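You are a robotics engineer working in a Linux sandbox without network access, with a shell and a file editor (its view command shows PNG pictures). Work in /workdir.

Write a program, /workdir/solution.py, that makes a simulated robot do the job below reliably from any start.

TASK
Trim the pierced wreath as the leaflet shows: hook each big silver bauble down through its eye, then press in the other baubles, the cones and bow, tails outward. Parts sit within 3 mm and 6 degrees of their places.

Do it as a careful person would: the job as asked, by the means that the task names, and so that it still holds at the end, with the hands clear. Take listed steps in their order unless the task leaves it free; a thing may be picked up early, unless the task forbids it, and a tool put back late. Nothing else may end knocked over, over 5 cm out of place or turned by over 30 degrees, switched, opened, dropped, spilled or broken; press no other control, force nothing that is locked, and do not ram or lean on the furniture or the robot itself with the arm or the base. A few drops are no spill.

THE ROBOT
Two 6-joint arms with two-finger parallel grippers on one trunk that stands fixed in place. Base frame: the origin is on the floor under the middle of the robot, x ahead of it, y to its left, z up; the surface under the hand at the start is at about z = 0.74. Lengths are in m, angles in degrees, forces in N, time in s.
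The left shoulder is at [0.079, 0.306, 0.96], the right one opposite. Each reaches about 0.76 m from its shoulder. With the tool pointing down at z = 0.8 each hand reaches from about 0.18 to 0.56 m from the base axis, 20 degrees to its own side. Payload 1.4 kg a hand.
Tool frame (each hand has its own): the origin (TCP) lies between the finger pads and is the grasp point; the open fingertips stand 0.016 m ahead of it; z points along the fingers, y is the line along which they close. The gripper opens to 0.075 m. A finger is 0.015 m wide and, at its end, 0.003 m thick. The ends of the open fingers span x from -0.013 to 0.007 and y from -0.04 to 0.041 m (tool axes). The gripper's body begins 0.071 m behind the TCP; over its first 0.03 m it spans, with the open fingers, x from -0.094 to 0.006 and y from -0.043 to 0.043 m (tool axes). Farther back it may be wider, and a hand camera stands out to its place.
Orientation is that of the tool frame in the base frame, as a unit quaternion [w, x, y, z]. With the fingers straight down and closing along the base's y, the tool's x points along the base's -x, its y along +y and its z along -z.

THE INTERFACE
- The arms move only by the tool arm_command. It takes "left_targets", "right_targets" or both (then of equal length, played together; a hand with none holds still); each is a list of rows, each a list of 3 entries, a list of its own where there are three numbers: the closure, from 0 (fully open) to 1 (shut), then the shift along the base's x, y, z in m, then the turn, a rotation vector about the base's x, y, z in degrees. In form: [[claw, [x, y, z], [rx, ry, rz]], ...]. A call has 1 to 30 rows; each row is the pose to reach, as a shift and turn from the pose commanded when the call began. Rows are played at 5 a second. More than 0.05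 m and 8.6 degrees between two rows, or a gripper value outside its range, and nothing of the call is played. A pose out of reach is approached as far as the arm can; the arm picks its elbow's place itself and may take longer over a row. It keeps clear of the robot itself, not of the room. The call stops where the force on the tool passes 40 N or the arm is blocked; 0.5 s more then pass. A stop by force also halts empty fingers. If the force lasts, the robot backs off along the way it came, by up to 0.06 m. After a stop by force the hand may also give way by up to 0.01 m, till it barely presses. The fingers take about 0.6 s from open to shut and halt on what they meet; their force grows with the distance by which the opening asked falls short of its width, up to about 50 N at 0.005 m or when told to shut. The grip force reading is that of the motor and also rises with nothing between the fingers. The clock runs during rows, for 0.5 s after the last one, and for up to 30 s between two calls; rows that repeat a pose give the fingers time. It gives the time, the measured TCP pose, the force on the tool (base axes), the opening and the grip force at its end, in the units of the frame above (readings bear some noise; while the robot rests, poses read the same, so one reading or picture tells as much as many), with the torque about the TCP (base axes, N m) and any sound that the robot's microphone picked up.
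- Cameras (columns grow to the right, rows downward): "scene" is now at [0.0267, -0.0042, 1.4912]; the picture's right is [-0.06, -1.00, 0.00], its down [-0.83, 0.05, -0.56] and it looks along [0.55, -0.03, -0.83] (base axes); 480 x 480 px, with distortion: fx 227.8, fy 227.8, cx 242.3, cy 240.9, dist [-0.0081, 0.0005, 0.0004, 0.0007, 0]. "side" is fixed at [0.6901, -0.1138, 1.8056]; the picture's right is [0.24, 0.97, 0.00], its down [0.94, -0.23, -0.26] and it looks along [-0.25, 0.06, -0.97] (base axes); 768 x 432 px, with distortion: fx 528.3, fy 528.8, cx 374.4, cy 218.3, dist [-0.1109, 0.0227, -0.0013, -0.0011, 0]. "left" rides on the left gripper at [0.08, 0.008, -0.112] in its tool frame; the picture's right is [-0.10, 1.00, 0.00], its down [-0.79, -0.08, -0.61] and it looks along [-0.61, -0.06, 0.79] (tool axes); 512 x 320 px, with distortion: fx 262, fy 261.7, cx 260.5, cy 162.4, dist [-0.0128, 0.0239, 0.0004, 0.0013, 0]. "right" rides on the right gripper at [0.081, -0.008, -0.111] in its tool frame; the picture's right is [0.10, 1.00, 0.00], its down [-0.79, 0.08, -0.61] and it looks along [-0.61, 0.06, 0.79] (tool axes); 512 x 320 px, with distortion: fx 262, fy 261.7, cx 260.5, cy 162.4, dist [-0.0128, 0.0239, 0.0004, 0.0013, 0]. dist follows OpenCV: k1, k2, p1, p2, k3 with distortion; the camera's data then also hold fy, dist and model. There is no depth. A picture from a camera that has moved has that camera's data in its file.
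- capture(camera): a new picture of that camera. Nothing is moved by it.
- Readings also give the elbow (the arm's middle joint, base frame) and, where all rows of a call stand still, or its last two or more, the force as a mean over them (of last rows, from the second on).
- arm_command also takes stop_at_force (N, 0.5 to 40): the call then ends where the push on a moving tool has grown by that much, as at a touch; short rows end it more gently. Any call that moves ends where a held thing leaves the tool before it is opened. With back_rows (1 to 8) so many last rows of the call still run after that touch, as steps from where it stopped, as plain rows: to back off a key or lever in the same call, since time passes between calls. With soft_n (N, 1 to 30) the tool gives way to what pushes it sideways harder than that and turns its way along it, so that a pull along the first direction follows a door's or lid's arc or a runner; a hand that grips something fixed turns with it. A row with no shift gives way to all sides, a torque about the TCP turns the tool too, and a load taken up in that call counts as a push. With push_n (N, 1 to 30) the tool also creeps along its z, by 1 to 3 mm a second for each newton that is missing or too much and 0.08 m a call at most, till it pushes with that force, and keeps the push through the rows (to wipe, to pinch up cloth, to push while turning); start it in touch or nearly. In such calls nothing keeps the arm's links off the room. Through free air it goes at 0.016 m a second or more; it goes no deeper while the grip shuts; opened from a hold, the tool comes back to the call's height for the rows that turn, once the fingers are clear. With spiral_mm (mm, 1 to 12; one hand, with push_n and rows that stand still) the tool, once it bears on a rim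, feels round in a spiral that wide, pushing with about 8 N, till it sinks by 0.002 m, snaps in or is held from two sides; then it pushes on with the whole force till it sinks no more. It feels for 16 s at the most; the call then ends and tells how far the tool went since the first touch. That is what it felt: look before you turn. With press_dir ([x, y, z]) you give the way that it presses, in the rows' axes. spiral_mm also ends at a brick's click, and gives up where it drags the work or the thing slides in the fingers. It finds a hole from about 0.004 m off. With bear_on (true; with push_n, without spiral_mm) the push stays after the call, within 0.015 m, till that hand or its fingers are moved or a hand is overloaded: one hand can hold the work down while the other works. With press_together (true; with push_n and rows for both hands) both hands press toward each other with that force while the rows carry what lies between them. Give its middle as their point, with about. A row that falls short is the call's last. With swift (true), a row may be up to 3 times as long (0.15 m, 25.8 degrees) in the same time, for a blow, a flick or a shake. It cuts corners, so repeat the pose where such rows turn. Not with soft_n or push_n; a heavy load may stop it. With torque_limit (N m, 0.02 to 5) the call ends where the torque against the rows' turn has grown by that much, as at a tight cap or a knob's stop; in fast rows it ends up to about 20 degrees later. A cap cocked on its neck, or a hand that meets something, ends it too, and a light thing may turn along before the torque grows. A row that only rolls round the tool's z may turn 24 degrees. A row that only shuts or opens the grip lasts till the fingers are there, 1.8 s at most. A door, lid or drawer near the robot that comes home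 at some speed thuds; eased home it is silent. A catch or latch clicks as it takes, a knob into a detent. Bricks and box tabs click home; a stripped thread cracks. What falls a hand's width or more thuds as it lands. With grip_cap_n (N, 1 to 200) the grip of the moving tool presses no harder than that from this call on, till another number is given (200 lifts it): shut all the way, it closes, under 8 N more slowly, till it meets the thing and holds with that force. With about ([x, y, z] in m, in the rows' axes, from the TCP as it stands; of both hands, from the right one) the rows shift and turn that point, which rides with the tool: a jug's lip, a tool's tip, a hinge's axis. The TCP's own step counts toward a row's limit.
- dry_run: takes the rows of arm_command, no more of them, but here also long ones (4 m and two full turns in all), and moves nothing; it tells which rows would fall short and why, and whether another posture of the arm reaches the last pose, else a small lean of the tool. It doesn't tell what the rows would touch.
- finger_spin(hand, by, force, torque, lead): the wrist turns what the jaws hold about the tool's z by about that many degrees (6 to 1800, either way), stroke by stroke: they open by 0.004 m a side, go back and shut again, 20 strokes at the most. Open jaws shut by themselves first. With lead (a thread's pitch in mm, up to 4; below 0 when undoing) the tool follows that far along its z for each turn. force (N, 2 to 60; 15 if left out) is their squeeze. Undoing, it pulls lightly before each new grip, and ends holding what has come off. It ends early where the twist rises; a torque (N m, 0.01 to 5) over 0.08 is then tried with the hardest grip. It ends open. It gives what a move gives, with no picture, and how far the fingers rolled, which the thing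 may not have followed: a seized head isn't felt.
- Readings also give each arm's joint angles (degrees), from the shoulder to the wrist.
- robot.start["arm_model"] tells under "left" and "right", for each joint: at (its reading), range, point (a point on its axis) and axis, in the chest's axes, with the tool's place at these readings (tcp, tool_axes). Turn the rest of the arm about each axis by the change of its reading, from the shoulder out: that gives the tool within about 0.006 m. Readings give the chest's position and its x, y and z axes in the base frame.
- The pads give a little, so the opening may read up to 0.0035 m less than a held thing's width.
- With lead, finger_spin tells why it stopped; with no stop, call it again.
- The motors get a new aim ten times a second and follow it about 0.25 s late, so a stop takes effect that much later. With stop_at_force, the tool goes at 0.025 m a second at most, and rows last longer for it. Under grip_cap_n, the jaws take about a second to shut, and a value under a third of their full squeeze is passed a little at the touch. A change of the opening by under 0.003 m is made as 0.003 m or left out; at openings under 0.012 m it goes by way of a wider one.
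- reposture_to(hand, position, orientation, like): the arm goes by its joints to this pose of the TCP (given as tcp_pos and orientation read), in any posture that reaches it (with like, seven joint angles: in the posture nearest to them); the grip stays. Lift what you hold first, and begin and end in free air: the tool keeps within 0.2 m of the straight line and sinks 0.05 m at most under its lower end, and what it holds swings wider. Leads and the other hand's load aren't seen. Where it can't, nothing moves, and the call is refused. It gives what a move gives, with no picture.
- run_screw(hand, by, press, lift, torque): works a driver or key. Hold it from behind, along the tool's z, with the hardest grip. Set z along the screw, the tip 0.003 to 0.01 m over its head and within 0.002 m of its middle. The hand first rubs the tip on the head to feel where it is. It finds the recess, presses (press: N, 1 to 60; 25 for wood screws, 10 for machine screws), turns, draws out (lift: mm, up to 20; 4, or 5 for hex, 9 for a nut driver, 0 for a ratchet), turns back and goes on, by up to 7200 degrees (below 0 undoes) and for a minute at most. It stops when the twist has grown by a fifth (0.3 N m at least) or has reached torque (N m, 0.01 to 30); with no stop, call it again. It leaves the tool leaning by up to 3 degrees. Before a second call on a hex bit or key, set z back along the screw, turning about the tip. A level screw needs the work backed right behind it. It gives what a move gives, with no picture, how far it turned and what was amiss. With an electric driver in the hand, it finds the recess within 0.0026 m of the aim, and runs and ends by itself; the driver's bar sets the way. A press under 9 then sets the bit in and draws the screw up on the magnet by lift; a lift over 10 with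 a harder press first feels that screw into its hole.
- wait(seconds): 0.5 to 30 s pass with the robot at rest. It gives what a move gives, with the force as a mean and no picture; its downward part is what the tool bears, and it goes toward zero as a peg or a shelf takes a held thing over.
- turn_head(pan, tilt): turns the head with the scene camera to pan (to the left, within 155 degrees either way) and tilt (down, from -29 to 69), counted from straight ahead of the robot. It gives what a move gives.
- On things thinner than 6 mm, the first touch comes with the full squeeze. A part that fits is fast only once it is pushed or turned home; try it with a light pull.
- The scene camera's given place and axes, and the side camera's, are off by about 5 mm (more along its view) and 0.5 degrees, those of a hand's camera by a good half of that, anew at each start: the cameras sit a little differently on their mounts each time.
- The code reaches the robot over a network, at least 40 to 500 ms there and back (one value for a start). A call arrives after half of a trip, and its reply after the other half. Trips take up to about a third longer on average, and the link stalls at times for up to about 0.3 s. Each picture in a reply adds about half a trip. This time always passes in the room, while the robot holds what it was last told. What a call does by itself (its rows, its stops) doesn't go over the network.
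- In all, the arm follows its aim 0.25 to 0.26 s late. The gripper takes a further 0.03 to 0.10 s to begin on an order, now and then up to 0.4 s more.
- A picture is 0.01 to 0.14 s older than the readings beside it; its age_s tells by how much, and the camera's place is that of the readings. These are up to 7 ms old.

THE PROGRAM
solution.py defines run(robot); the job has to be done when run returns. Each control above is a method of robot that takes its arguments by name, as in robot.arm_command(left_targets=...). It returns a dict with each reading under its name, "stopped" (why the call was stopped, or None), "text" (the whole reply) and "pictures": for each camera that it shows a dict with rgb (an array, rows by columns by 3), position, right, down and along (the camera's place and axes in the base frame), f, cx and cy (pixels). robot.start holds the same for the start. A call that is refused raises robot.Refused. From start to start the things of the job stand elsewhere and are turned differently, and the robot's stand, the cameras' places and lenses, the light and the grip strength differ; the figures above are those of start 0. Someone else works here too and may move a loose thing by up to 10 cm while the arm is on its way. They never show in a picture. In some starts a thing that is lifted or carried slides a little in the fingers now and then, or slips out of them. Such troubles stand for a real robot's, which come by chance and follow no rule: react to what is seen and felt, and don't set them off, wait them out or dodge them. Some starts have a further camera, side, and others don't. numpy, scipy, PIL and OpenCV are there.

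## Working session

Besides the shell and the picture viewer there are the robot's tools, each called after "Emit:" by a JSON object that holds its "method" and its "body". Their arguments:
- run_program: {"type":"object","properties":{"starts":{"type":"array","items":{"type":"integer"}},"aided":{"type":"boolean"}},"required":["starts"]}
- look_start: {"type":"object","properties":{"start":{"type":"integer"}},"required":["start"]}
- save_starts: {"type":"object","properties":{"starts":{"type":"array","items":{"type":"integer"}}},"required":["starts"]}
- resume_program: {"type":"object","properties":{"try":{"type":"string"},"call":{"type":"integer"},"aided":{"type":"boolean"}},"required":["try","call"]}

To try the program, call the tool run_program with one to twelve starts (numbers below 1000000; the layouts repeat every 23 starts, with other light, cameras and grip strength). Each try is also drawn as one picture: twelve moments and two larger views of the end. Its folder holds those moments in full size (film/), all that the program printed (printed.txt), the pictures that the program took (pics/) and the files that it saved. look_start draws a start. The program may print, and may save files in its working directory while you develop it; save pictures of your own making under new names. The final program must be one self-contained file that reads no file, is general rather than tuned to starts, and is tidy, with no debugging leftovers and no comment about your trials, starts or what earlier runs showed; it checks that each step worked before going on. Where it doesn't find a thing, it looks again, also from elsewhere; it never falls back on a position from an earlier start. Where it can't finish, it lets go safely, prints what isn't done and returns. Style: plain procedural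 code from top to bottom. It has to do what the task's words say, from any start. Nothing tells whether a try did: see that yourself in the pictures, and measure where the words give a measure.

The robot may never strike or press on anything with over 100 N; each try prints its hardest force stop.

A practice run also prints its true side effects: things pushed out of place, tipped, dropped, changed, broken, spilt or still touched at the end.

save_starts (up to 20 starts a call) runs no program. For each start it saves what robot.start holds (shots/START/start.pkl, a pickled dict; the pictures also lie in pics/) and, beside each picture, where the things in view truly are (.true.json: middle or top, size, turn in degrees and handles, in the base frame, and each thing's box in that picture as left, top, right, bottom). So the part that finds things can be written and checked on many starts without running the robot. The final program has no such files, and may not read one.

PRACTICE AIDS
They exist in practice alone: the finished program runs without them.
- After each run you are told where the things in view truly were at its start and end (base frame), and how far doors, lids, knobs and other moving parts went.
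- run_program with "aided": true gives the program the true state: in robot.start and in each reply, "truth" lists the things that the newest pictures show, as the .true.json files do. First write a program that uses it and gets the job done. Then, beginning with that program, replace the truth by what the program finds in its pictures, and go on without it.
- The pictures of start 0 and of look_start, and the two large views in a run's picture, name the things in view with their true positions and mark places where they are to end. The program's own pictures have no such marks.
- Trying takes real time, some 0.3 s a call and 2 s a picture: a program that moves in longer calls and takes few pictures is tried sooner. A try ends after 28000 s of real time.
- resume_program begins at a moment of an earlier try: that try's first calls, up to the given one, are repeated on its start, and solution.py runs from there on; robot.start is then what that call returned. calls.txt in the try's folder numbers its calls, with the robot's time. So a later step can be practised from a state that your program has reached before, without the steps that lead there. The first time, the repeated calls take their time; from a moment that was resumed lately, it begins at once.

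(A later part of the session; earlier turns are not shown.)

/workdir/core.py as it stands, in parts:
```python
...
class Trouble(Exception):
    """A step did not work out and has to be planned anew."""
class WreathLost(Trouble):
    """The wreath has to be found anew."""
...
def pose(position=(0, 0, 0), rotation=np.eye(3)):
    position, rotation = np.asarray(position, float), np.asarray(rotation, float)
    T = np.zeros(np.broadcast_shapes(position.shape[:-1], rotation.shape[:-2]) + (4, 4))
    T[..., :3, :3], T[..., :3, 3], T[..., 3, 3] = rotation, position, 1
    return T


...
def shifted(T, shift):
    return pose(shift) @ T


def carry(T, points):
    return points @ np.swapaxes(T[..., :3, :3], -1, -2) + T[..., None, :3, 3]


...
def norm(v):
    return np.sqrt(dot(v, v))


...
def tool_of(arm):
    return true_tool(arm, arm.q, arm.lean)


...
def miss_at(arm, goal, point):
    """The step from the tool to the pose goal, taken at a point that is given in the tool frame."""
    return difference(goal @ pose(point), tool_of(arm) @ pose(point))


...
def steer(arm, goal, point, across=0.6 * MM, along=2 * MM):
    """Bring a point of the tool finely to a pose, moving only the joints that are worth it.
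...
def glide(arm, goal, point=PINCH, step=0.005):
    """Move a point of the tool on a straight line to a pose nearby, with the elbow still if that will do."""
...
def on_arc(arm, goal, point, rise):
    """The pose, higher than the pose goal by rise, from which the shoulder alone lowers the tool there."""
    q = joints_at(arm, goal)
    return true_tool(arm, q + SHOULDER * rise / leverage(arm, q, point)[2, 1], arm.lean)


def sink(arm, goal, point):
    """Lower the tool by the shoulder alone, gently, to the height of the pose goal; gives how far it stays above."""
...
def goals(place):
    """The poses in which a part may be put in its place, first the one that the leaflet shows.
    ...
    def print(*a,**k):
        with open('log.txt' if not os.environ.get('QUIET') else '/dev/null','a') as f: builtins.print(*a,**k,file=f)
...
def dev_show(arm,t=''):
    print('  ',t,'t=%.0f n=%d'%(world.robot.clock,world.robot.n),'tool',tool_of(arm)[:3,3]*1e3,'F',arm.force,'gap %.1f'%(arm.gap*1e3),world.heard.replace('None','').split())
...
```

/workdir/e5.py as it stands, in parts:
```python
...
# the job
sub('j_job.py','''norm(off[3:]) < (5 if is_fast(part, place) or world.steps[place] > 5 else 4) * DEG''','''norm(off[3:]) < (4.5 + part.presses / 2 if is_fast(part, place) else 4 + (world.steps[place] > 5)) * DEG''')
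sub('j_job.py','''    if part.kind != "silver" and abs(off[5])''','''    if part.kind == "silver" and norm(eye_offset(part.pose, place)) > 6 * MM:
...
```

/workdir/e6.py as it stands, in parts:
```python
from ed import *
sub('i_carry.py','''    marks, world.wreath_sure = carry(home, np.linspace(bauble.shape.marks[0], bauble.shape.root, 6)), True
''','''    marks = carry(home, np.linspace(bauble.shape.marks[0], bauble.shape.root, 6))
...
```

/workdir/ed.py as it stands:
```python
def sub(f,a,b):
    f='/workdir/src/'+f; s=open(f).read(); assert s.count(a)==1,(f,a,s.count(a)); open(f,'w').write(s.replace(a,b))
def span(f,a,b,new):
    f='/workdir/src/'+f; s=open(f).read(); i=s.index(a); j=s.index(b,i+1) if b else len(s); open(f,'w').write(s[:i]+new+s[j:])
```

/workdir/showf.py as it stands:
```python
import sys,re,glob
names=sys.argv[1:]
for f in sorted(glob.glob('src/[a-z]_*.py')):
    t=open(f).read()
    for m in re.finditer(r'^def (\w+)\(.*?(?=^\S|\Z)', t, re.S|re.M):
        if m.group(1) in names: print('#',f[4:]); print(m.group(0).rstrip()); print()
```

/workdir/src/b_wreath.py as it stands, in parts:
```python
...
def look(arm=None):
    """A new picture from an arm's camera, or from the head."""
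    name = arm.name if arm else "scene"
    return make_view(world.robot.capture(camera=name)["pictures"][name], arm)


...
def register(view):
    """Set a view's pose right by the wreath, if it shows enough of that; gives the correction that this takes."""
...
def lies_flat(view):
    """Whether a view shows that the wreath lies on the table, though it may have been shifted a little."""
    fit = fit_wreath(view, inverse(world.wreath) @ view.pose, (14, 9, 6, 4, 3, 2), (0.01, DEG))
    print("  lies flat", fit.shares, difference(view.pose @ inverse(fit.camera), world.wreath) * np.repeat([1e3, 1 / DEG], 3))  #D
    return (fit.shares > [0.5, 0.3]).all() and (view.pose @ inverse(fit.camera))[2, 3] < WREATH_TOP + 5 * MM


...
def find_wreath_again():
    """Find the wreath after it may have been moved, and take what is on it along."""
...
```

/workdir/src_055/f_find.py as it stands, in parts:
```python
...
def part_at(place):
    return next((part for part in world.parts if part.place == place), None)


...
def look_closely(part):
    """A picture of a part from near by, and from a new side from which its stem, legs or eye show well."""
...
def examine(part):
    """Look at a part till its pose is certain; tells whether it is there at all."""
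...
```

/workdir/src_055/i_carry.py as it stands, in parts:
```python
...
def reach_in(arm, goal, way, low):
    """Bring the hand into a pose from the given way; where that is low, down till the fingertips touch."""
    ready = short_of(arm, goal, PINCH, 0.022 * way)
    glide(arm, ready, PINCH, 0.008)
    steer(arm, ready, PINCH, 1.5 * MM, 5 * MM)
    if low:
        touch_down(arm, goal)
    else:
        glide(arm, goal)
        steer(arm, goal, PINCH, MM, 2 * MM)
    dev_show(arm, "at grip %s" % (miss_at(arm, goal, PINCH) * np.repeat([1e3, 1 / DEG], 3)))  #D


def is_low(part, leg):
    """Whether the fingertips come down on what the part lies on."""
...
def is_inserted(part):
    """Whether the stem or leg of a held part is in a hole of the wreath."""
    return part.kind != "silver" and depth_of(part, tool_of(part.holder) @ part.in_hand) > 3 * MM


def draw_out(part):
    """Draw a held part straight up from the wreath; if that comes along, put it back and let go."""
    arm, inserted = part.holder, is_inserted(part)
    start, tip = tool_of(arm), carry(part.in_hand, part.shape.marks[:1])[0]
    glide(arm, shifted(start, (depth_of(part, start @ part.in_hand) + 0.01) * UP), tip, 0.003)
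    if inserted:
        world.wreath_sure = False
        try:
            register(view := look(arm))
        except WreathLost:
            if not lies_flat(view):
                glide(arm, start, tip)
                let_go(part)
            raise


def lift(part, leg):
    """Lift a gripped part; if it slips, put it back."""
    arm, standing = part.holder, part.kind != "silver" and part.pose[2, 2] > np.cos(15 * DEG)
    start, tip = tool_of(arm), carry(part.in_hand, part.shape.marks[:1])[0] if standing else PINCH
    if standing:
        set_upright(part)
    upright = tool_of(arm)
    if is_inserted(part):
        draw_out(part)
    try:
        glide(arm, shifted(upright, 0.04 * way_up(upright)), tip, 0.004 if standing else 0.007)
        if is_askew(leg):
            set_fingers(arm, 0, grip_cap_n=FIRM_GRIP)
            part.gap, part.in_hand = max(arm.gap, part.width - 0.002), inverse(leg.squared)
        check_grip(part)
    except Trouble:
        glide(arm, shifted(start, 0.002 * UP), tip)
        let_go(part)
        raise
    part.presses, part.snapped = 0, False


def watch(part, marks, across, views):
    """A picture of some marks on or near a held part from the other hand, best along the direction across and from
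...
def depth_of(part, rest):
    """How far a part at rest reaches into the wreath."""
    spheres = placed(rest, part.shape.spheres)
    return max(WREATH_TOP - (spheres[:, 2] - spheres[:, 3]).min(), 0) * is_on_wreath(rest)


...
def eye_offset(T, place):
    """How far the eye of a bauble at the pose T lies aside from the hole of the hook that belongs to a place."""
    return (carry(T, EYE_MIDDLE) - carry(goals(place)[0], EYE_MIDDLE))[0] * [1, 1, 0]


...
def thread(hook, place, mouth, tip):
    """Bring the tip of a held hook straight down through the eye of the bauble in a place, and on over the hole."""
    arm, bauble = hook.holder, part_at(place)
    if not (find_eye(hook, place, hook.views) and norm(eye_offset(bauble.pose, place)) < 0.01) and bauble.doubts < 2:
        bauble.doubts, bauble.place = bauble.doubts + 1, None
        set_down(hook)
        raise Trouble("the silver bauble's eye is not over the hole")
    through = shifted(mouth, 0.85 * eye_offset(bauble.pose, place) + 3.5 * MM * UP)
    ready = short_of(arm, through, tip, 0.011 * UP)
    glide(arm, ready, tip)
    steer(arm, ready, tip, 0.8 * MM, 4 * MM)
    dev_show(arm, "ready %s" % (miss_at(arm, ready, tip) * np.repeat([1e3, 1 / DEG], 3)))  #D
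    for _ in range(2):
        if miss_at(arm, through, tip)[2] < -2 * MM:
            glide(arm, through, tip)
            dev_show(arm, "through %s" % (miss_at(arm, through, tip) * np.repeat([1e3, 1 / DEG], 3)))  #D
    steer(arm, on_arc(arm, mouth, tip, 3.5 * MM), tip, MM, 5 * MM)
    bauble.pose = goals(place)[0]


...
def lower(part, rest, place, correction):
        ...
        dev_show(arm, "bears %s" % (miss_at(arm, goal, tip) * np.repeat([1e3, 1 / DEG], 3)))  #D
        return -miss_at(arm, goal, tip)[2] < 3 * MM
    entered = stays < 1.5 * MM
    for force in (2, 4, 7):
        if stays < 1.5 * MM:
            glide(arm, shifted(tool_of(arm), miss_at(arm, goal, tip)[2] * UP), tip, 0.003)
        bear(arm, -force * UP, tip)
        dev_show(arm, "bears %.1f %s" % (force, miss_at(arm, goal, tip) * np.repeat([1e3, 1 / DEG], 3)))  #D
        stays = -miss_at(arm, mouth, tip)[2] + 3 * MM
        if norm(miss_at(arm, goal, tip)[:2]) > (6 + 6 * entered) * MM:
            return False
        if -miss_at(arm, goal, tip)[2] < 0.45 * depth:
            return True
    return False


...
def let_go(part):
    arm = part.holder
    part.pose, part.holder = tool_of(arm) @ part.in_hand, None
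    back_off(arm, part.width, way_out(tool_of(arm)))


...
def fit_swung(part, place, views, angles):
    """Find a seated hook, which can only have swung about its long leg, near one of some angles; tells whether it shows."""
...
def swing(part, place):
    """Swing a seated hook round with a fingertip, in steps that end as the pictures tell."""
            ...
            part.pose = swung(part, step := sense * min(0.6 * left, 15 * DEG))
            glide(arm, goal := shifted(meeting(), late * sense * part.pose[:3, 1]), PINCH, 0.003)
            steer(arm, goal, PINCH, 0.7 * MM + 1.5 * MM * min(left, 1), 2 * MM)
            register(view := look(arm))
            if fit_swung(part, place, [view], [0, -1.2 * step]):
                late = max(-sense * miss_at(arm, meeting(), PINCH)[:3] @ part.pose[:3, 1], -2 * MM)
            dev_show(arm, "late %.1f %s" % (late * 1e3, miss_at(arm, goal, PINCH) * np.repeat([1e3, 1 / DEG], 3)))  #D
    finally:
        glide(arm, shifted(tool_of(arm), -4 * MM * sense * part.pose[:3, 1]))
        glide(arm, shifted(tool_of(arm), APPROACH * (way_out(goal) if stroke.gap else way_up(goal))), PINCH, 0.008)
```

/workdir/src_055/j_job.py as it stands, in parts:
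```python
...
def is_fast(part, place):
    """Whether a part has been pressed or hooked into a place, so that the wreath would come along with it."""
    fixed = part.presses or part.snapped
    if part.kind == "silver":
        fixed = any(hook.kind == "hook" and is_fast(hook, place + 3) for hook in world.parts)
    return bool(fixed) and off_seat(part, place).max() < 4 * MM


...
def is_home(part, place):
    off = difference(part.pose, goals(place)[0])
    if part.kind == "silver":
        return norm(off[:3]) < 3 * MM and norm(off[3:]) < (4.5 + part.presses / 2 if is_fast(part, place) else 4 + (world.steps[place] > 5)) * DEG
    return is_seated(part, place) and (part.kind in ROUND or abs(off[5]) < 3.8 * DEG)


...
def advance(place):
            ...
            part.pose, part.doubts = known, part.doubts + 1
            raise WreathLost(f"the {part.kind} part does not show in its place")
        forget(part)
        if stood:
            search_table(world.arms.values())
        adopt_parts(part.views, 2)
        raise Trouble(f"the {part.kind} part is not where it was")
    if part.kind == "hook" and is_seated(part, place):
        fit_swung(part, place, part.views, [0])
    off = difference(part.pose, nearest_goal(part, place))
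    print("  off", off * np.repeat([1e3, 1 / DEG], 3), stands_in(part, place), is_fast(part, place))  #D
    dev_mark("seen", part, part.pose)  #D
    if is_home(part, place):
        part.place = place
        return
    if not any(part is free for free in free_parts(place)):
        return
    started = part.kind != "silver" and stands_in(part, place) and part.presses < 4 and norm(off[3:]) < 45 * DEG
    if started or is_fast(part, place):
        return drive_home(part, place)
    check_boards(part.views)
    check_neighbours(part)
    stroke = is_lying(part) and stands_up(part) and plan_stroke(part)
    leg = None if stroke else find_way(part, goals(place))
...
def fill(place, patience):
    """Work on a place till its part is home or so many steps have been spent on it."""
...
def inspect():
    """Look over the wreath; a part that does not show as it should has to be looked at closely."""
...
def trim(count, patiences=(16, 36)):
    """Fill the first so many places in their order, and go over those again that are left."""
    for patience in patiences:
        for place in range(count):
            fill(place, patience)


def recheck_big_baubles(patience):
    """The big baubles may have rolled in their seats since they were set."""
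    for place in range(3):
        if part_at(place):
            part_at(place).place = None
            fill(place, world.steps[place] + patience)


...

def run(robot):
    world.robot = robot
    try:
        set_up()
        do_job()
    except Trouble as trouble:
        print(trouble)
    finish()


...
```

```bash
cd /workdir && cat src/g_hands.py && python3 showf.py examine look_closely register lies_flat find_wreath_again add_rests plan_swing swing_left swung beside_bead nearest_goal
```

```text
# ---------------------------------------------------------------- fine moves

# Joints stick and then slip, the elbow by several millimetres, so near the work it is kept still.
JOINT_SETS = np.array(list(itertools.product((False, True), repeat=6)))[1:]
SLIP = np.array([0.06, 0.15, 0.4, 0.14, 0.17, 0.12])
SHOULDER, ELBOW = np.eye(6)[1], np.eye(6)[2]
PINCH = np.array([0, 0, 0.01])


def way_up(T):
    """Straight up from a pose, or slanting forward where the trunk hangs over it."""
    return unit(UP + np.multiply.outer(between(T[..., 0, 3], 0.23, 0.19), [0.7, 0, 0]))


def way_out(T):
    """The steepest direction in which the open fingers at the tool pose T can leave what lies between them."""
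    return unit(way_up(T) - T[..., :3, 1] * (T[..., :3, 1] * way_up(T)).sum(-1, keepdims=True))


def creep(arm, waypoints):
    """Pass through close joint waypoints. Moving joints are led by their friction, which is learnt on the spot;
    the aims of the others are put in the middle of it, so that they do not slip."""
    goal = waypoints[-1]
    moving = np.abs(goal - arm.q) > 0.03 * DEG
    way = (np.sign(goal - arm.q) * moving).astype(int)
    goal, joints = goal + 0.8 * (way - arm.lean) * moving * UNLOADED * BACKLASH, np.arange(6)
    lead = friction_lag(arm, goal, way * [1.1, 1.15, 1, 1, 0.9, 0.9]) + arm.leads[way, joints]
    aims = [arm.aim]
    for q in [*waypoints[:-1], goal]:
        aims += ramp(arm, aims[-1], np.where(moving, q, arm.q) + lead, 0.4)
    play(arm, aims[1:] + aims[-1:] * 3)
    arm.way = way
    arm.leads[way, joints] += np.clip(0.8 * (goal - arm.q), -0.3 * DEG, 0.5 * DEG) * moving


def miss_at(arm, goal, point):
    """The step from the tool to the pose goal, taken at a point that is given in the tool frame."""
    return difference(goal @ pose(point), tool_of(arm) @ pose(point))


def leverage(arm, q, point):
    """How a point of the tool moves and turns with each joint."""
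    return jacobian(arm, q, carry(true_tool(arm, q), point[None])[0])


def steer(arm, goal, point, across=0.6 * MM, along=2 * MM):
    """Bring a point of the tool finely to a pose, moving only the joints that are worth it.
    It may miss by so much across and along the arc on which the shoulder moves it."""
    arc = unit(leverage(arm, arm.q, point)[:3, 1])
    weights = np.eye(6) * 2 / DEG
    weights[:3, :3] = 2 * (np.eye(3) / across + np.outer(arc, arc) * (1 / along - 1 / across))
    for _ in range(10):
        miss = weights @ miss_at(arm, goal, point)
        if norm(miss[:3]) < 2 and norm(miss[3:]) < 3.5:
            return True
        A = weights @ leverage(arm, arm.q, point) * DEG
        parts = A * JOINT_SETS[:, None, :]
        steps = np.linalg.solve(np.swapaxes(parts, 1, 2) @ parts + 2 * np.eye(6), (miss @ parts)[..., None])[..., 0]
        costs = ((steps @ A.T - miss) ** 2).sum(1) + 2 * (steps ** 2).sum(1) + JOINT_SETS @ (SLIP ** 2 * (A ** 2).sum(0))
        creep(arm, [arm.q + steps[costs.argmin()] * DEG])
    return False


def elbow_still(arm, q, goal, point):
    """Joint angles near q, with the same elbow, that put a point of the tool where the pose goal has it."""
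    weights = np.repeat([1 / (0.3 * MM), 1 / DEG], 3)
    for _ in range(4):
        miss = difference(goal @ pose(point), true_tool(arm, q, arm.lean) @ pose(point)) * weights
        q = q + np.linalg.lstsq(leverage(arm, q, point) * weights[:, None] * (1 - ELBOW), miss, rcond=None)[0]
    return q, norm(miss)


def glide(arm, goal, point=PINCH, step=0.005):
    """Move a point of the tool on a straight line to a pose nearby, with the elbow still if that will do."""
    start = tool_of(arm) @ pose(point)
    change = difference(goal @ pose(point), start)
    count = int(max(norm(change[:3]) / step, norm(change[3:]) * 0.1 / step)) + 1
    poses = nudged(start, np.linspace(0, 1, count + 1)[:, None] * change) @ pose(-point)
    if elbow_still(arm, arm.q, goal, point)[1] < 1.6:
        line = np.array([elbow_still(arm, arm.q, T, point)[0] for T in poses])
    else:
        line = joints_for(arm, poses, arm.lean)
    if joint_room(line).min() < -DEG:
        raise Trouble(f"the {arm.name} arm cannot go straight on")
    creep(arm, line[1:] - line[0] + arm.q)


def joints_at(arm, goal):
    q = joints_for(arm, goal, arm.lean)
    if np.isnan(q).any():
        raise Trouble(f"the {arm.name} arm does not reach")
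    return q


def short_of(arm, goal, point, shift):
    """The pose, off the pose goal by a shift, from which the tool gets there with the elbow still."""
    q, turned = elbow_still(arm, joints_at(arm, goal), shifted(goal, shift), point)
    return true_tool(arm, q, arm.lean) if turned < 4 and joint_room(q) > 0 else shifted(goal, shift)


def on_arc(arm, goal, point, rise):
    """The pose, higher than the pose goal by rise, from which the shoulder alone lowers the tool there."""
    q = joints_at(arm, goal)
    return true_tool(arm, q + SHOULDER * rise / leverage(arm, q, point)[2, 1], arm.lean)


def sink(arm, goal, point):
    """Lower the tool by the shoulder alone, gently, to the height of the pose goal; gives how far it stays above."""
    for _ in range(3):
        above = -miss_at(arm, goal, point)[2]
        if above > 0.4 * MM:
            creep(arm, [arm.q - SHOULDER * above / leverage(arm, arm.q, point)[2, 1]])
    return -miss_at(arm, goal, point)[2]


def aim_to_press(arm, q, force, point):
    """The aim at which the soft joints, at the angles q, press with a force at a point of the tool."""
    give = leverage(arm, q, point)[:3].T @ force / STIFFNESS
    return np.clip(q + give + friction_lag(arm, q, np.clip(give / DEG, -1, 1)), *LIMITS)


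def bear(arm, force, point, peak=None):
    """Press with a force at a point of the tool, after a short push with the force peak if one is given."""
    arm.way, arm.leads = np.zeros(6), np.minimum(np.abs(arm.leads), 0.3 * DEG) * np.sign(arm.leads)
    aims, pace = [arm.aim], 0.3 if peak is None else 0.6
    for push in [force] if peak is None else [peak, force]:
        aims += ramp(arm, aims[-1], aim := aim_to_press(arm, arm.q, push, point), pace) + [aim] * 3
    play(arm, aims[1:])


def relax(arm):
    """Take all force off the tool."""
    bear(arm, np.zeros(3), np.zeros(3))
# b_wreath.py
def register(view):
    """Set a view's pose right by the wreath, if it shows enough of that; gives the correction that this takes."""
    fit = fit_wreath(view, inverse(world.wreath) @ view.pose, (5, 3, 2, 2), (0.4 * MM, 0.06 * DEG))
    correction = world.wreath @ fit.camera @ inverse(view.pose)
    print("  register", view.arm.name, fit.shares, fit.counts, difference(inverse(correction) @ world.wreath, world.wreath) * np.repeat([1e3, 1 / DEG], 3))  #D
    if ((fit.shares < [0.4, 0.22]) & (fit.counts > 50)).any() and not world.wreath_sure:
        raise WreathLost("the wreath is not where it was")
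    view.registered = (fit.shares > [0.55, 0.38]).all()
    view.slack = 1 if view.registered else 3
    view.pose = world.wreath @ fit.camera if view.registered else view.pose
    return correction if view.registered else np.eye(4)

# b_wreath.py
def lies_flat(view):
    """Whether a view shows that the wreath lies on the table, though it may have been shifted a little."""
    fit = fit_wreath(view, inverse(world.wreath) @ view.pose, (14, 9, 6, 4, 3, 2), (0.01, DEG))
    print("  lies flat", fit.shares, difference(view.pose @ inverse(fit.camera), world.wreath) * np.repeat([1e3, 1 / DEG], 3))  #D
    return (fit.shares > [0.5, 0.3]).all() and (view.pose @ inverse(fit.camera))[2, 3] < WREATH_TOP + 5 * MM

# b_wreath.py
def find_wreath_again():
    """Find the wreath after it may have been moved, and take what is on it along."""
    world.floor = TABLE + 0.07
    try:
        for arm in sorted(world.arms.values(), key=lambda arm: load_spheres(arm) is not None) * 2:
            view = look_at_wreath(arm)
            fit = search_wreath(view, 0.13)
            print("  wreath again", fit.shares, levelled(view.pose @ inverse(fit.camera), WREATH_TOP)[:2, 3] * 1e3, world.wreath[:2, 3] * 1e3)  #D
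            if fit.shares.min() > 0.45:
                move = levelled(view.pose @ inverse(fit.camera), WREATH_TOP) @ inverse(world.wreath)
                for part in world.parts:
                    part.pose = move @ part.pose if is_on_wreath(part.pose) else part.pose
                agreed = norm(difference(move @ world.wreath, world.wreath) * [1, 1, 1, 0, 0, 0.1]) < 0.004
                world.wreath = move @ world.wreath
                if agreed:
                    return
    finally:
        world.floor, world.wreath_sure = TABLE, True

# f_find.py
def look_closely(part):
    """A picture of a part from near by, and from a new side from which its stem, legs or eye show well."""
    shape, choices = part.shape, []
    marks = carry(part.pose, np.vstack([np.linspace(shape.root, shape.marks[0], 4), shape.marks[1:]])) + 2 * MM * UP
    points = np.vstack([marks, part.pose[:3, 3] + 0.004 * UP])
    centre = (points[-1] + marks.mean(0)) / 2
    own, others = placed(part.pose, shape.spheres[shape.spheres[:, 3] > 0.01]), part_spheres(part)
    for arm in world.arms.values():
        q, cameras = standpoints(arm, centre, 0.12 + 2 * shape.core, 0.4, 55 * DEG)
        eyes = cameras[:, :3, 3]
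        shown = (sample(arm.view.free, project(arm.view, points, cameras)) > 0.99) * (0.6 + 0.4 * plain_behind(eyes, points))
        shown[:, :-1] *= np.array([in_sight(mark, eyes, own) for mark in marks]).T
        merit = -norm(eyes - centre) / 0.05 - 1.5 * is_parked(arm)
        if part.views:
            earlier = unit(np.array([view.pose[:3, 3] for view in part.views]) - centre)
            merit += 4 * np.minimum(norm(unit(eyes - centre)[:, None] - earlier).min(1), 0.6)
        best = safe_ones(arm, q, merit + 7 * shown.mean(1), 100)
        shown = [(shown[i] * unhidden(eyes[i], points, others)).mean() for i in best]
        if len(best):
            choices.append((arm, q[best], merit[best] + 7 * np.array(shown)))
    for arm, q, merit in sorted(choices, key=lambda choice: -choice[2].max()):
        try:
            make_way(arm, q[merit.argmax()])
            part.views = part.views[-3:] + [look_from_best(arm, q, merit)]
        except Trouble as trouble:
            print(trouble)
            continue
        if is_on_wreath(part.pose):
            register(part.views[-1])
        return
    raise Trouble(f"the {part.kind} part cannot be looked at")

# f_find.py
def examine(part):
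    """Look at a part till its pose is certain; tells whether it is there at all."""
    shape, known, part.views = part.shape, part.pose, []
    look_closely(part)
    for count in range(2, 7):
        look_closely(part)
        fit = search_part(part, part.views, part.pose[:3, 3], [known] + [part.pose] * (part.pose is not known))
        proof = proof_of(shape, fit)
        print("  examine", part.kind, fit.pose[:3, 3] * 1e3, "z", fit.pose[:3, 2], fit.met, fit.expected, "proof %.0f" % proof, dev_truth(part))  #D
        if share_met(fit) < 0.45:
            if count > 2:
                dev_mark("lost", part, fit.pose)  #D
                return False
            continue
        foreseen = norm(carry(fit.pose, shape.marks[:1]) - carry(part.pose, shape.marks[:1]))[0] < 6 * MM
        part.pose = settled(shape, fit.pose)
        if part.kind in ("red", "gold") and proof < 8 and fit.pose[2, 3] > BOARD_TOP + 0.015 and count > 2:
            part.pose = pose(fit.pose[:3, 3])
            break
        if part.kind == "cone" and share_met(fit) > 0.55 and fit.pose[2, 2] > 0.95 and not fit.expected[1]:
            break
        if share_met(fit) > 0.6 and proof > (9 if foreseen else 18) and fit.met[1:].sum() > 0.5 * fit.expected[1:].sum():
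            break
    return share_met(fit) >= 0.45

# h_plan.py
def nearest_goal(part, place):
    """The pose at home that is nearest to a part's."""
    if len(goals(place)) == 1:
        return goals(place)[0]
    R = world.wreath[:3, :3].T @ part.pose[:3, :3]
    return seat(part.kind, PLACES[place][1], np.arctan2(R[1, 0] - R[0, 1], R[0, 0] + R[1, 1]))

# h_plan.py
def add_rests(graph, which, taking, putting, lift=0.0, toll=0.0):
    """Add the edges on which the part is taken from some of its rests, or put there."""
    grips = graph.grips.poses if putting else graph.grips.firsts
    for some in np.array_split(which, len(which) // 25 + 1):
        a, r, g, costs = reachable(graph.part, shifted(graph.rests[some], lift * UP), grips)
        hands, rests = a * graph.size + g, 2 * graph.size + some[r]
        if taking:
            add_edges(graph, rests, hands, costs + graph.grips.costs[g])
        if putting:
            swings = norm(difference(graph.rests[some], graph.rests[1])[r, 3:]) * (graph.part.kind == "hook")
            tolls = toll + 3 * graph.grips.rough[g] + 1.2 * (swings > DEG) + swings / 2
            add_edges(graph, hands, rests, costs + tolls * np.isin(rests, graph.goals), lift)

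# h_plan.py
def swing_left(part, place):
    """By how much a hook in its place has yet to be swung about its long leg, on the side away from its bauble."""
    home = goals(place)[0]
    bauble = heading(goals(place - 3)[0, :3, 3] - carry(home, part.shape.marks)[0])
    now, wanted = ((heading(T[:3, 0]) - bauble) % (2 * np.pi) for T in (part.pose, home))
    return wanted - now

# h_plan.py
def swung(part, angle):
    return part.pose @ pose(part.shape.marks[0]) @ turn(2, angle) @ pose(-part.shape.marks[0])

# h_plan.py
def beside_bead(hook, sense, angle, styles, gap):
    """Tool poses at which a fingertip meets an upright hook so as to swing it on in a sense (+1 or -1), and the chance
    that it bears on the hook's outer half in spite of errors."""
    R, corners, rows = rolled(styles, angle)[:, :3, :3], fingertip(gap), np.arange(len(styles))
    axes = hook[:3, :3].T @ R
    ends = corners[:4] @ np.swapaxes(axes, 1, 2)
    origins = -np.c_[ends[..., :2].mean(1), ends[..., 2].min(1) + 8 * MM]
    shifts = np.outer(ALONG_HOOK, [1, 0, 0]) + np.outer([-2.5 * MM, 2.5 * MM], UP)[:, None]
    points = HOOK_FACE * [1, -sense, 1] - shifts[..., None, :] - origins[:, None, None, None]
    runs = passage(points @ axes[:, None, None], -sense * axes[:, None, None, None, 1], corners)
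    run, lever = np.minimum(runs.min(-1), 1), HOOK_FACE[runs.argmin(-1), 0]
    bears = ((lever >= 0) * (np.abs(np.gradient(run, axis=-1)) < 2 * MM) * (0.9 + 0.1 * lever / (9 * MM))).min(1)
    bears *= between(np.ptp(run, axis=1), 7 * MM, 2.5 * MM)
    chances = gaussian_filter1d(bears, 1.2, mode="constant") * (bears > 0)
    k = np.clip(chances.argmax(1) + styles[:, 4].astype(int), 0, len(ALONG_HOOK) - 1)
    return pose(carry(hook, origins + np.c_[ALONG_HOOK[k], sense * run.mean(1)[rows, k], 0 * k]), R), chances[rows, k]

# h_plan.py
def plan_swing(part, angle):
    """The best way to swing a seated hook by an angle, or by as much of it as there is room for."""
    best = Record(cost=np.inf)
    for share, gap in itertools.product((1, 0.6, 0.3), (0, 0.034, -0.034)):
        for arm in world.arms.values() if best.cost > 1.2 + 4 * (1 - share) else ():
            option = swing_with(part, arm, gap, share * angle)
            option.cost += 4 * (1 - share)
            best = min(best, option, key=lambda way: way.cost)
    if np.isinf(best.cost):
        raise Trouble("there is no room to swing the hook")
    print("  swing by %.0f of %.0f" % (best.angle / DEG, angle / DEG), best.arm.name, best.gap, "cost %.1f lean %.0f" % (best.cost, np.arccos(-rolled(best.style, 0)[0, 2, 2]) / DEG), best.style[0, 3:])  #D
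    return best
```

```bash
cd /workdir && cat > e_056.py <<'EOF'
from ed import *
span('i_carry.py', 'def draw_out(part):', 'def lift(part, leg):', '''def draw_out(part):
    """Draw a held part straight up from the wreath; unless that is seen to stay down, put it back and let go."""
    arm, inserted = part.holder, is_inserted(part)
    start, tip = tool_of(arm), carry(part.in_hand, part.shape.marks[:1])[0]
    glide(arm, shifted(start, (depth_of(part, start @ part.in_hand) + 0.01) * UP), tip, 0.003)
    if not inserted:
        return
    world.wreath_sure = False
    if not lies_flat(view := look(arm)):
        with suppress(Trouble):
            view = watch(part, carry(start, tip[None]), UP, [view])
        if not lies_flat(view):
            glide(arm, start, tip)
            let_go(part)
            raise WreathLost(f"the wreath comes up with the {part.kind} part")
    register(view)


''')
sub('i_carry.py', '''        stays = -miss_at(arm, mouth, tip)[2] + 3 * MM
        if norm(miss_at(arm, goal, tip)[:2]) > (6 + 6 * entered) * MM:
''', '''        stays = -miss_at(arm, mouth, tip)[2] + 3 * MM
        if "snap" in world.heard:
            return True
        if norm(miss_at(arm, goal, tip)[:2]) > (6 + 6 * entered) * MM:
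''')
sub('i_carry.py', '''        steer(arm, goal, PINCH, MM, 2 * MM)
    dev_show(arm, "at grip %s" % (miss_at(arm, goal, PINCH) * np.repeat([1e3, 1 / DEG], 3)))  #D
''', '''        steer(arm, goal, PINCH, MM, 2 * MM)
        if miss_at(arm, goal, PINCH)[:3] @ way < -3.5 * MM:
            raise Trouble(f"the {arm.name} hand does not get in")
    dev_show(arm, "at grip %s" % (miss_at(arm, goal, PINCH) * np.repeat([1e3, 1 / DEG], 3)))  #D
''')
span('i_carry.py', '    through = shifted(mouth, 0.85', '    steer(arm, on_arc(arm, mouth, tip, 3.5 * MM)', '''    above = on_arc(arm, shifted(mouth, 0.85 * eye_offset(bauble.pose, place) + 8.6 * MM * UP), tip, 5.5 * MM)
    glide(arm, above, tip)
    steer(arm, above, tip, 0.7 * MM, 2 * MM)
    dev_show(arm, "ready %s" % (miss_at(arm, above, tip) * np.repeat([1e3, 1 / DEG], 3)))  #D
    sink(arm, shifted(mouth, 3.5 * MM * UP), tip)
    dev_show(arm, "through %s" % (miss_at(arm, shifted(mouth, 3.5 * MM * UP), tip) * np.repeat([1e3, 1 / DEG], 3)))  #D
''')
sub('i_carry.py', '''        glide(arm, shifted(tool_of(arm), -4 * MM * sense * part.pose[:3, 1]))
''', '''        glide(arm, tool_of(arm) @ pose(-0.012 * UP))
''')
sub('f_find.py', '''def examine(part):
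    """Look at a part till its pose is certain; tells whether it is there at all."""''', '''def examine(part, least=2):
    """Look at a part, so many times at least, till its pose is certain; tells whether it is there at all."""''')
sub('f_find.py', '''    look_closely(part)
    for count in range(2, 7):
''', '''    for _ in range(least - 1):
        look_closely(part)
    for count in range(least, 7):
''')
sub('j_job.py', '''        fit_swung(part, place, part.views, [0])
''', '''        fit_swung(part, place, part.views, np.array([0, 8, -8, 16, -16, 28, -28]) * DEG)
    if part.kind == "silver" and is_fast(part, place) and not is_home(part, place):
        part.pose = goals(place)[0]
        examine(part, 4)
''')
sub('j_job.py', '''(part.kind in ROUND or abs(off[5]) < 3.8 * DEG)''', '''(part.kind in ROUND or abs(off[5]) < (3.8 + part.passed) * DEG)''')
sub('j_job.py', '''    if is_home(part, place):
        part.place = place
        return
''', '''    part.passed = is_home(part, place)
    if part.passed:
        part.place = place
        return
''')
span('j_job.py', 'def recheck_big_baubles(patience):', 'def run(robot):', '''def recheck(count, patience):
    """Look closely at the first so many places again: big baubles may roll in their seats, and hooks may swing."""
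    for place in range(count):
        if part_at(place) and (PLACES[place][0] != "hook" or part_at(place - 3)):
            part_at(place).place = None
            fill(place, world.steps[place] + patience)


def do_job():
    trim(3)
    trim(6)
    recheck(3, 8)
    trim(len(PLACES))
    try:
        inspect()
    except WreathLost:
        find_wreath_again()
        inspect()
    trim(len(PLACES), [42])
    recheck(6, 8)


''')
EOF
python3 e_056.py; grep -n "doubts" src/*.py | head -20; grep -h "at grip" runs/055_*/log.txt | awk '{print}' | python3 -c "
import sys,re,numpy as np
z=[]
for l in sys.stdin:
    m=re.search(r'at grip \[([^\]]*)\]',l)
    z.append([float(v) for v in m.group(1).split()][:3])
z=np.array(z); print(len(z), np.sort(z[:,2])[:15], np.sort(np.linalg.norm(z,axis=1))[-15:])
"; ls -d runs/*start49 runs/*start39 runs/*start36 runs/*start26 runs/*start3 runs/*start16 runs/*start13 2>/dev/null
```

```text
src/f_find.py:44:                  snapped=False, doubts=0, failures=0, strokes=0)
src/i_carry.py:316:    if not (find_eye(hook, place, hook.views) and norm(eye_offset(bauble.pose, place)) < 0.01) and bauble.doubts < 2:
src/i_carry.py:317:        bauble.doubts, bauble.place = bauble.doubts + 1, None
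src/j_job.py:123:        if stood and part.doubts < 2:
src/j_job.py:124:            part.pose, part.doubts = known, part.doubts + 1
380 [-5.94 -4.83 -3.42 -2.94 -1.72 -1.7  -1.53 -1.46 -1.46 -1.45 -1.44 -1.43
 -1.43 -1.4  -1.39] [ 2.07523493  2.20138593  2.20710217  2.26137127  2.3363433   2.48302235
  3.04875384  3.31452862  3.88654088  4.21650329  4.25672409  5.60269578
  6.20380528  6.74679183 11.31390737]
runs/013_start3
runs/014_start13
runs/014_start3
runs/016_start13
runs/030_start3
runs/031_start13
runs/031_start16
runs/037_start13
runs/037_start16
runs/037_start3
runs/043_start16
runs/045_start16
runs/046_start26
runs/050_start36
runs/050_start39
runs/053_start49
runs/054_start3
```

```bash
cd /workdir && grep -h -A3 "^  eye" runs/055_*/log.txt | grep "  eye" | awk '{print}' | cut -c1-170 | head -0; python3 - <<'EOF'
import glob,re
for f in sorted(glob.glob('runs/055_*/log.txt')):
    L=open(f).read().split('\n')
    state=None
    for i,l in enumerate(L):
        if ' sunk ' in l or l.strip().startswith('sunk'):
            es=[]
            for m in L[i+1:i+60]:
                if m.startswith('  eye'): es.append(m)
                if 'bears' in m or 'STEP' in m: break
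            if es: print(f[9:16], len(es), es[-1][:150])
EOF
```

```text
start60 2   eye [-0.24 -0.89 -0.  ] [99. 14. 35.] [116.  19.  38.] proof 19 lead 16 ('TRUE', [0.463, 0.054, 0.788], 71.0, 114)
start60 4   eye [-1.32  0.68 -0.  ] [223.  14.  44.] [246.  23.  56.] proof 12 lead 4 ('TRUE', [0.462, 0.257, 0.788], 109.0, 118)
start60 3   eye [-8.76 -1.12  0.  ] [136.  18.  53.] [158.  23.  57.] proof 22 lead 17 ('TRUE', [0.616, 0.149, 0.788], -163.0, 113)
start60 4   eye [0.68 0.62 0.  ] [74. 15. 35.] [87. 20. 39.] proof 8 lead 5 ('TRUE', [0.618, 0.149, 0.788], -179.0, 113)
start61 4   eye [-0.63 -0.93 -0.  ] [212.  30.  44.] [267.  37.  71.] proof 12 lead 18 ('TRUE', [0.372, -0.014, 0.788], 72.0, 115)
start61 4   eye [-0.73 -0.42 -0.  ] [218.  18.  40.] [256.  25.  53.] proof 11 lead 7 ('TRUE', [0.372, 0.188, 0.788], 110.0, 117)
start61 4   eye [ 1.46 -1.3  -0.  ] [193.  20.  32.] [231.  24.  54.] proof 11 lead 5 ('TRUE', [0.528, 0.081, 0.788], -178.0, 116)
start63 2   eye [-0.16  0.71 -0.  ] [117.  17.  28.] [140.  24.  38.] proof 15 lead 16 ('TRUE', [0.369, -0.097, 0.788], 75.0, 116)
start63 4   eye [-1.52  2.01 -0.  ] [142.  21.  41.] [165.  30.  61.] proof 10 lead 4 ('TRUE', [0.361, 0.104, 0.788], 108.0, 117)
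start63 4   eye [ 2.41 -0.36 -0.  ] [183.  23.  55.] [218.  31.  68.] proof 23 lead 20 ('TRUE', [0.522, 0.003, 0.788], -178.0, 116)
start64 1   eye [ 0.29 -1.01  0.  ] [58. 12. 18.] [76. 13. 19.] proof 17 lead 16 ('TRUE', [0.376, -0.016, 0.789], 71.0, 112)
start64 4   eye [-0.7  -1.27 -0.  ] [202.  14.  39.] [250.  22.  55.] proof 9 lead 3 ('TRUE', [0.372, 0.186, 0.788], 111.0, 117)
start64 4   eye [-2.16  0.47  0.  ] [214.  19.  45.] [250.  24.  56.] proof 11 lead 8 ('TRUE', [0.53, 0.082, 0.788], -172.0, 113)
start65 4   eye [-2.01 -2.68 -0.  ] [167.   7.  21.] [202.  12.  36.] proof 3 lead 0 ('TRUE', [0.471, -0.014, 0.788], 71.0, 117)
start65 4   eye [-0.71 -0.41 -0.  ] [222.  20.  46.] [258.  28.  62.] proof 18 lead 19 ('TRUE', [0.471, 0.189, 0.788], 108.0, 117)
start65 3   eye [0.1  0.65 0.  ] [149.  27.  53.] [174.  29.  56.] proof 27 lead 19 ('TRUE', [0.628, 0.082, 0.789], -177.0, 112)
start66 4   eye [ 0.22  0.98 -0.  ] [199.  27.  63.] [248.  34.  76.] proof 21 lead 19 ('TRUE', [0.372, -0.014, 0.788], 71.0, 116)
start66 4   eye [-0.48 -0.43 -0.  ] [223.  30.  52.] [261.  31.  61.] proof 14 lead 12 ('TRUE', [0.371, 0.188, 0.788], 110.0, 116)
start66 3   eye [0.97 0.19 0.  ] [186.  19.  41.] [203.  20.  45.] proof 18 lead 15 ('TRUE', [0.528, 0.081, 0.788], 175.0, 115)
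start67 4   eye [-1.28 -0.37 -0.  ] [225.  29.  50.] [276.  36.  72.] proof 13 lead 14 ('TRUE', [0.471, -0.164, 0.788], 72.0, 117)
start67 4   eye [ 0.08 -0.08  0.  ] [182.  19.  45.] [196.  31.  55.] proof 8 lead 7 ('TRUE', [0.471, 0.039, 0.788], 107.0, 115)
start67 3   eye [ 0.2  -0.39 -0.  ] [133.  25.  51.] [158.  35.  58.] proof 22 lead 24 ('TRUE', [0.628, -0.068, 0.788], -177.0, 116)
start68 2   eye [ 1.02 -1.04 -0.  ] [74. 22. 27.] [88. 28. 42.] proof 19 lead 24 ('TRUE', [0.491, 0.155, 0.788], -102.0, 118)
start68 3   eye [-0.06  1.   -0.  ] [135.  30.  53.] [149.  35.  60.] proof 26 lead 18 ('TRUE', [0.512, -0.046, 0.788], -66.0, 116)
start68 4   eye [ 0.3  -0.37  0.  ] [171.  35.  46.] [229.  48.  72.] proof 18 lead 22 ('TRUE', [0.345, 0.045, 0.788], 8.0, 113)
start69 4   eye [-0.05  1.37 -0.  ] [224.  34.  53.] [263.  39.  75.] proof 12 lead 8 ('TRUE', [0.472, -0.114, 0.788], 71.0, 116)
start69 4   eye [-0.34 -1.11 -0.  ] [233.  20.  48.] [270.  30.  59.] proof 12 lead 2 ('TRUE', [0.477, 0.086, 0.788], 106.0, 116)
start69 4   eye [-0.2   0.37 -0.  ] [137.  18.  45.] [161.  27.  55.] proof 15 lead 14 ('TRUE', [0.631, -0.025, 0.788], -179.0, 116)
start70 2   eye [-0.69  1.07 -0.  ] [99. 10. 34.] [108.  11.  35.] proof 17 lead 16 ('TRUE', [0.421, -0.013, 0.788], 72.0, 117)
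start70 4   eye [ 0.65 -1.2   0.  ] [211.  24.  49.] [251.  27.  60.] proof 12 lead 7 ('TRUE', [0.422, 0.188, 0.788], 108.0, 114)
start70 2   eye [-1.92 -0.87 -0.  ] [85. 10. 35.] [94. 12. 36.] proof 16 lead 18 ('TRUE', [0.577, 0.081, 0.788], -177.0, 116)
start71 4   eye [-0.54  0.43 -0.  ] [230.  37.  51.] [267.  39.  74.] proof 23 lead 14 ('TRUE', [0.371, -0.163, 0.788], 71.0, 116)
start71 4   eye [-0.86  0.5  -0.  ] [231.  23.  44.] [264.  26.  54.] proof 14 lead 10 ('TRUE', [0.371, 0.039, 0.788], 109.0, 116)
start71 3   eye [-0.78  0.83  0.  ] [150.  17.  50.] [163.  20.  52.] proof 22 lead 19 ('TRUE', [0.527, -0.068, 0.789], -177.0, 110)
start73 4   eye [-2.87 -4.96 -0.  ] [215.  26.  39.] [266.  27.  67.] proof 10 lead 2 ('TRUE', [0.371, -0.065, 0.788], 74.0, 116)
start73 4   eye [ 0.52 -1.02  0.  ] [242.  22.  62.] [259.  26.  68.] proof 29 lead 21 ('TRUE', [0.372, 0.138, 0.788], 108.0, 114)
start73 4   eye [0.02 1.29 0.  ] [171.  23.  54.] [185.  28.  57.] proof 26 lead 23 ('TRUE', [0.528, 0.032, 0.789], -177.0, 110)
```

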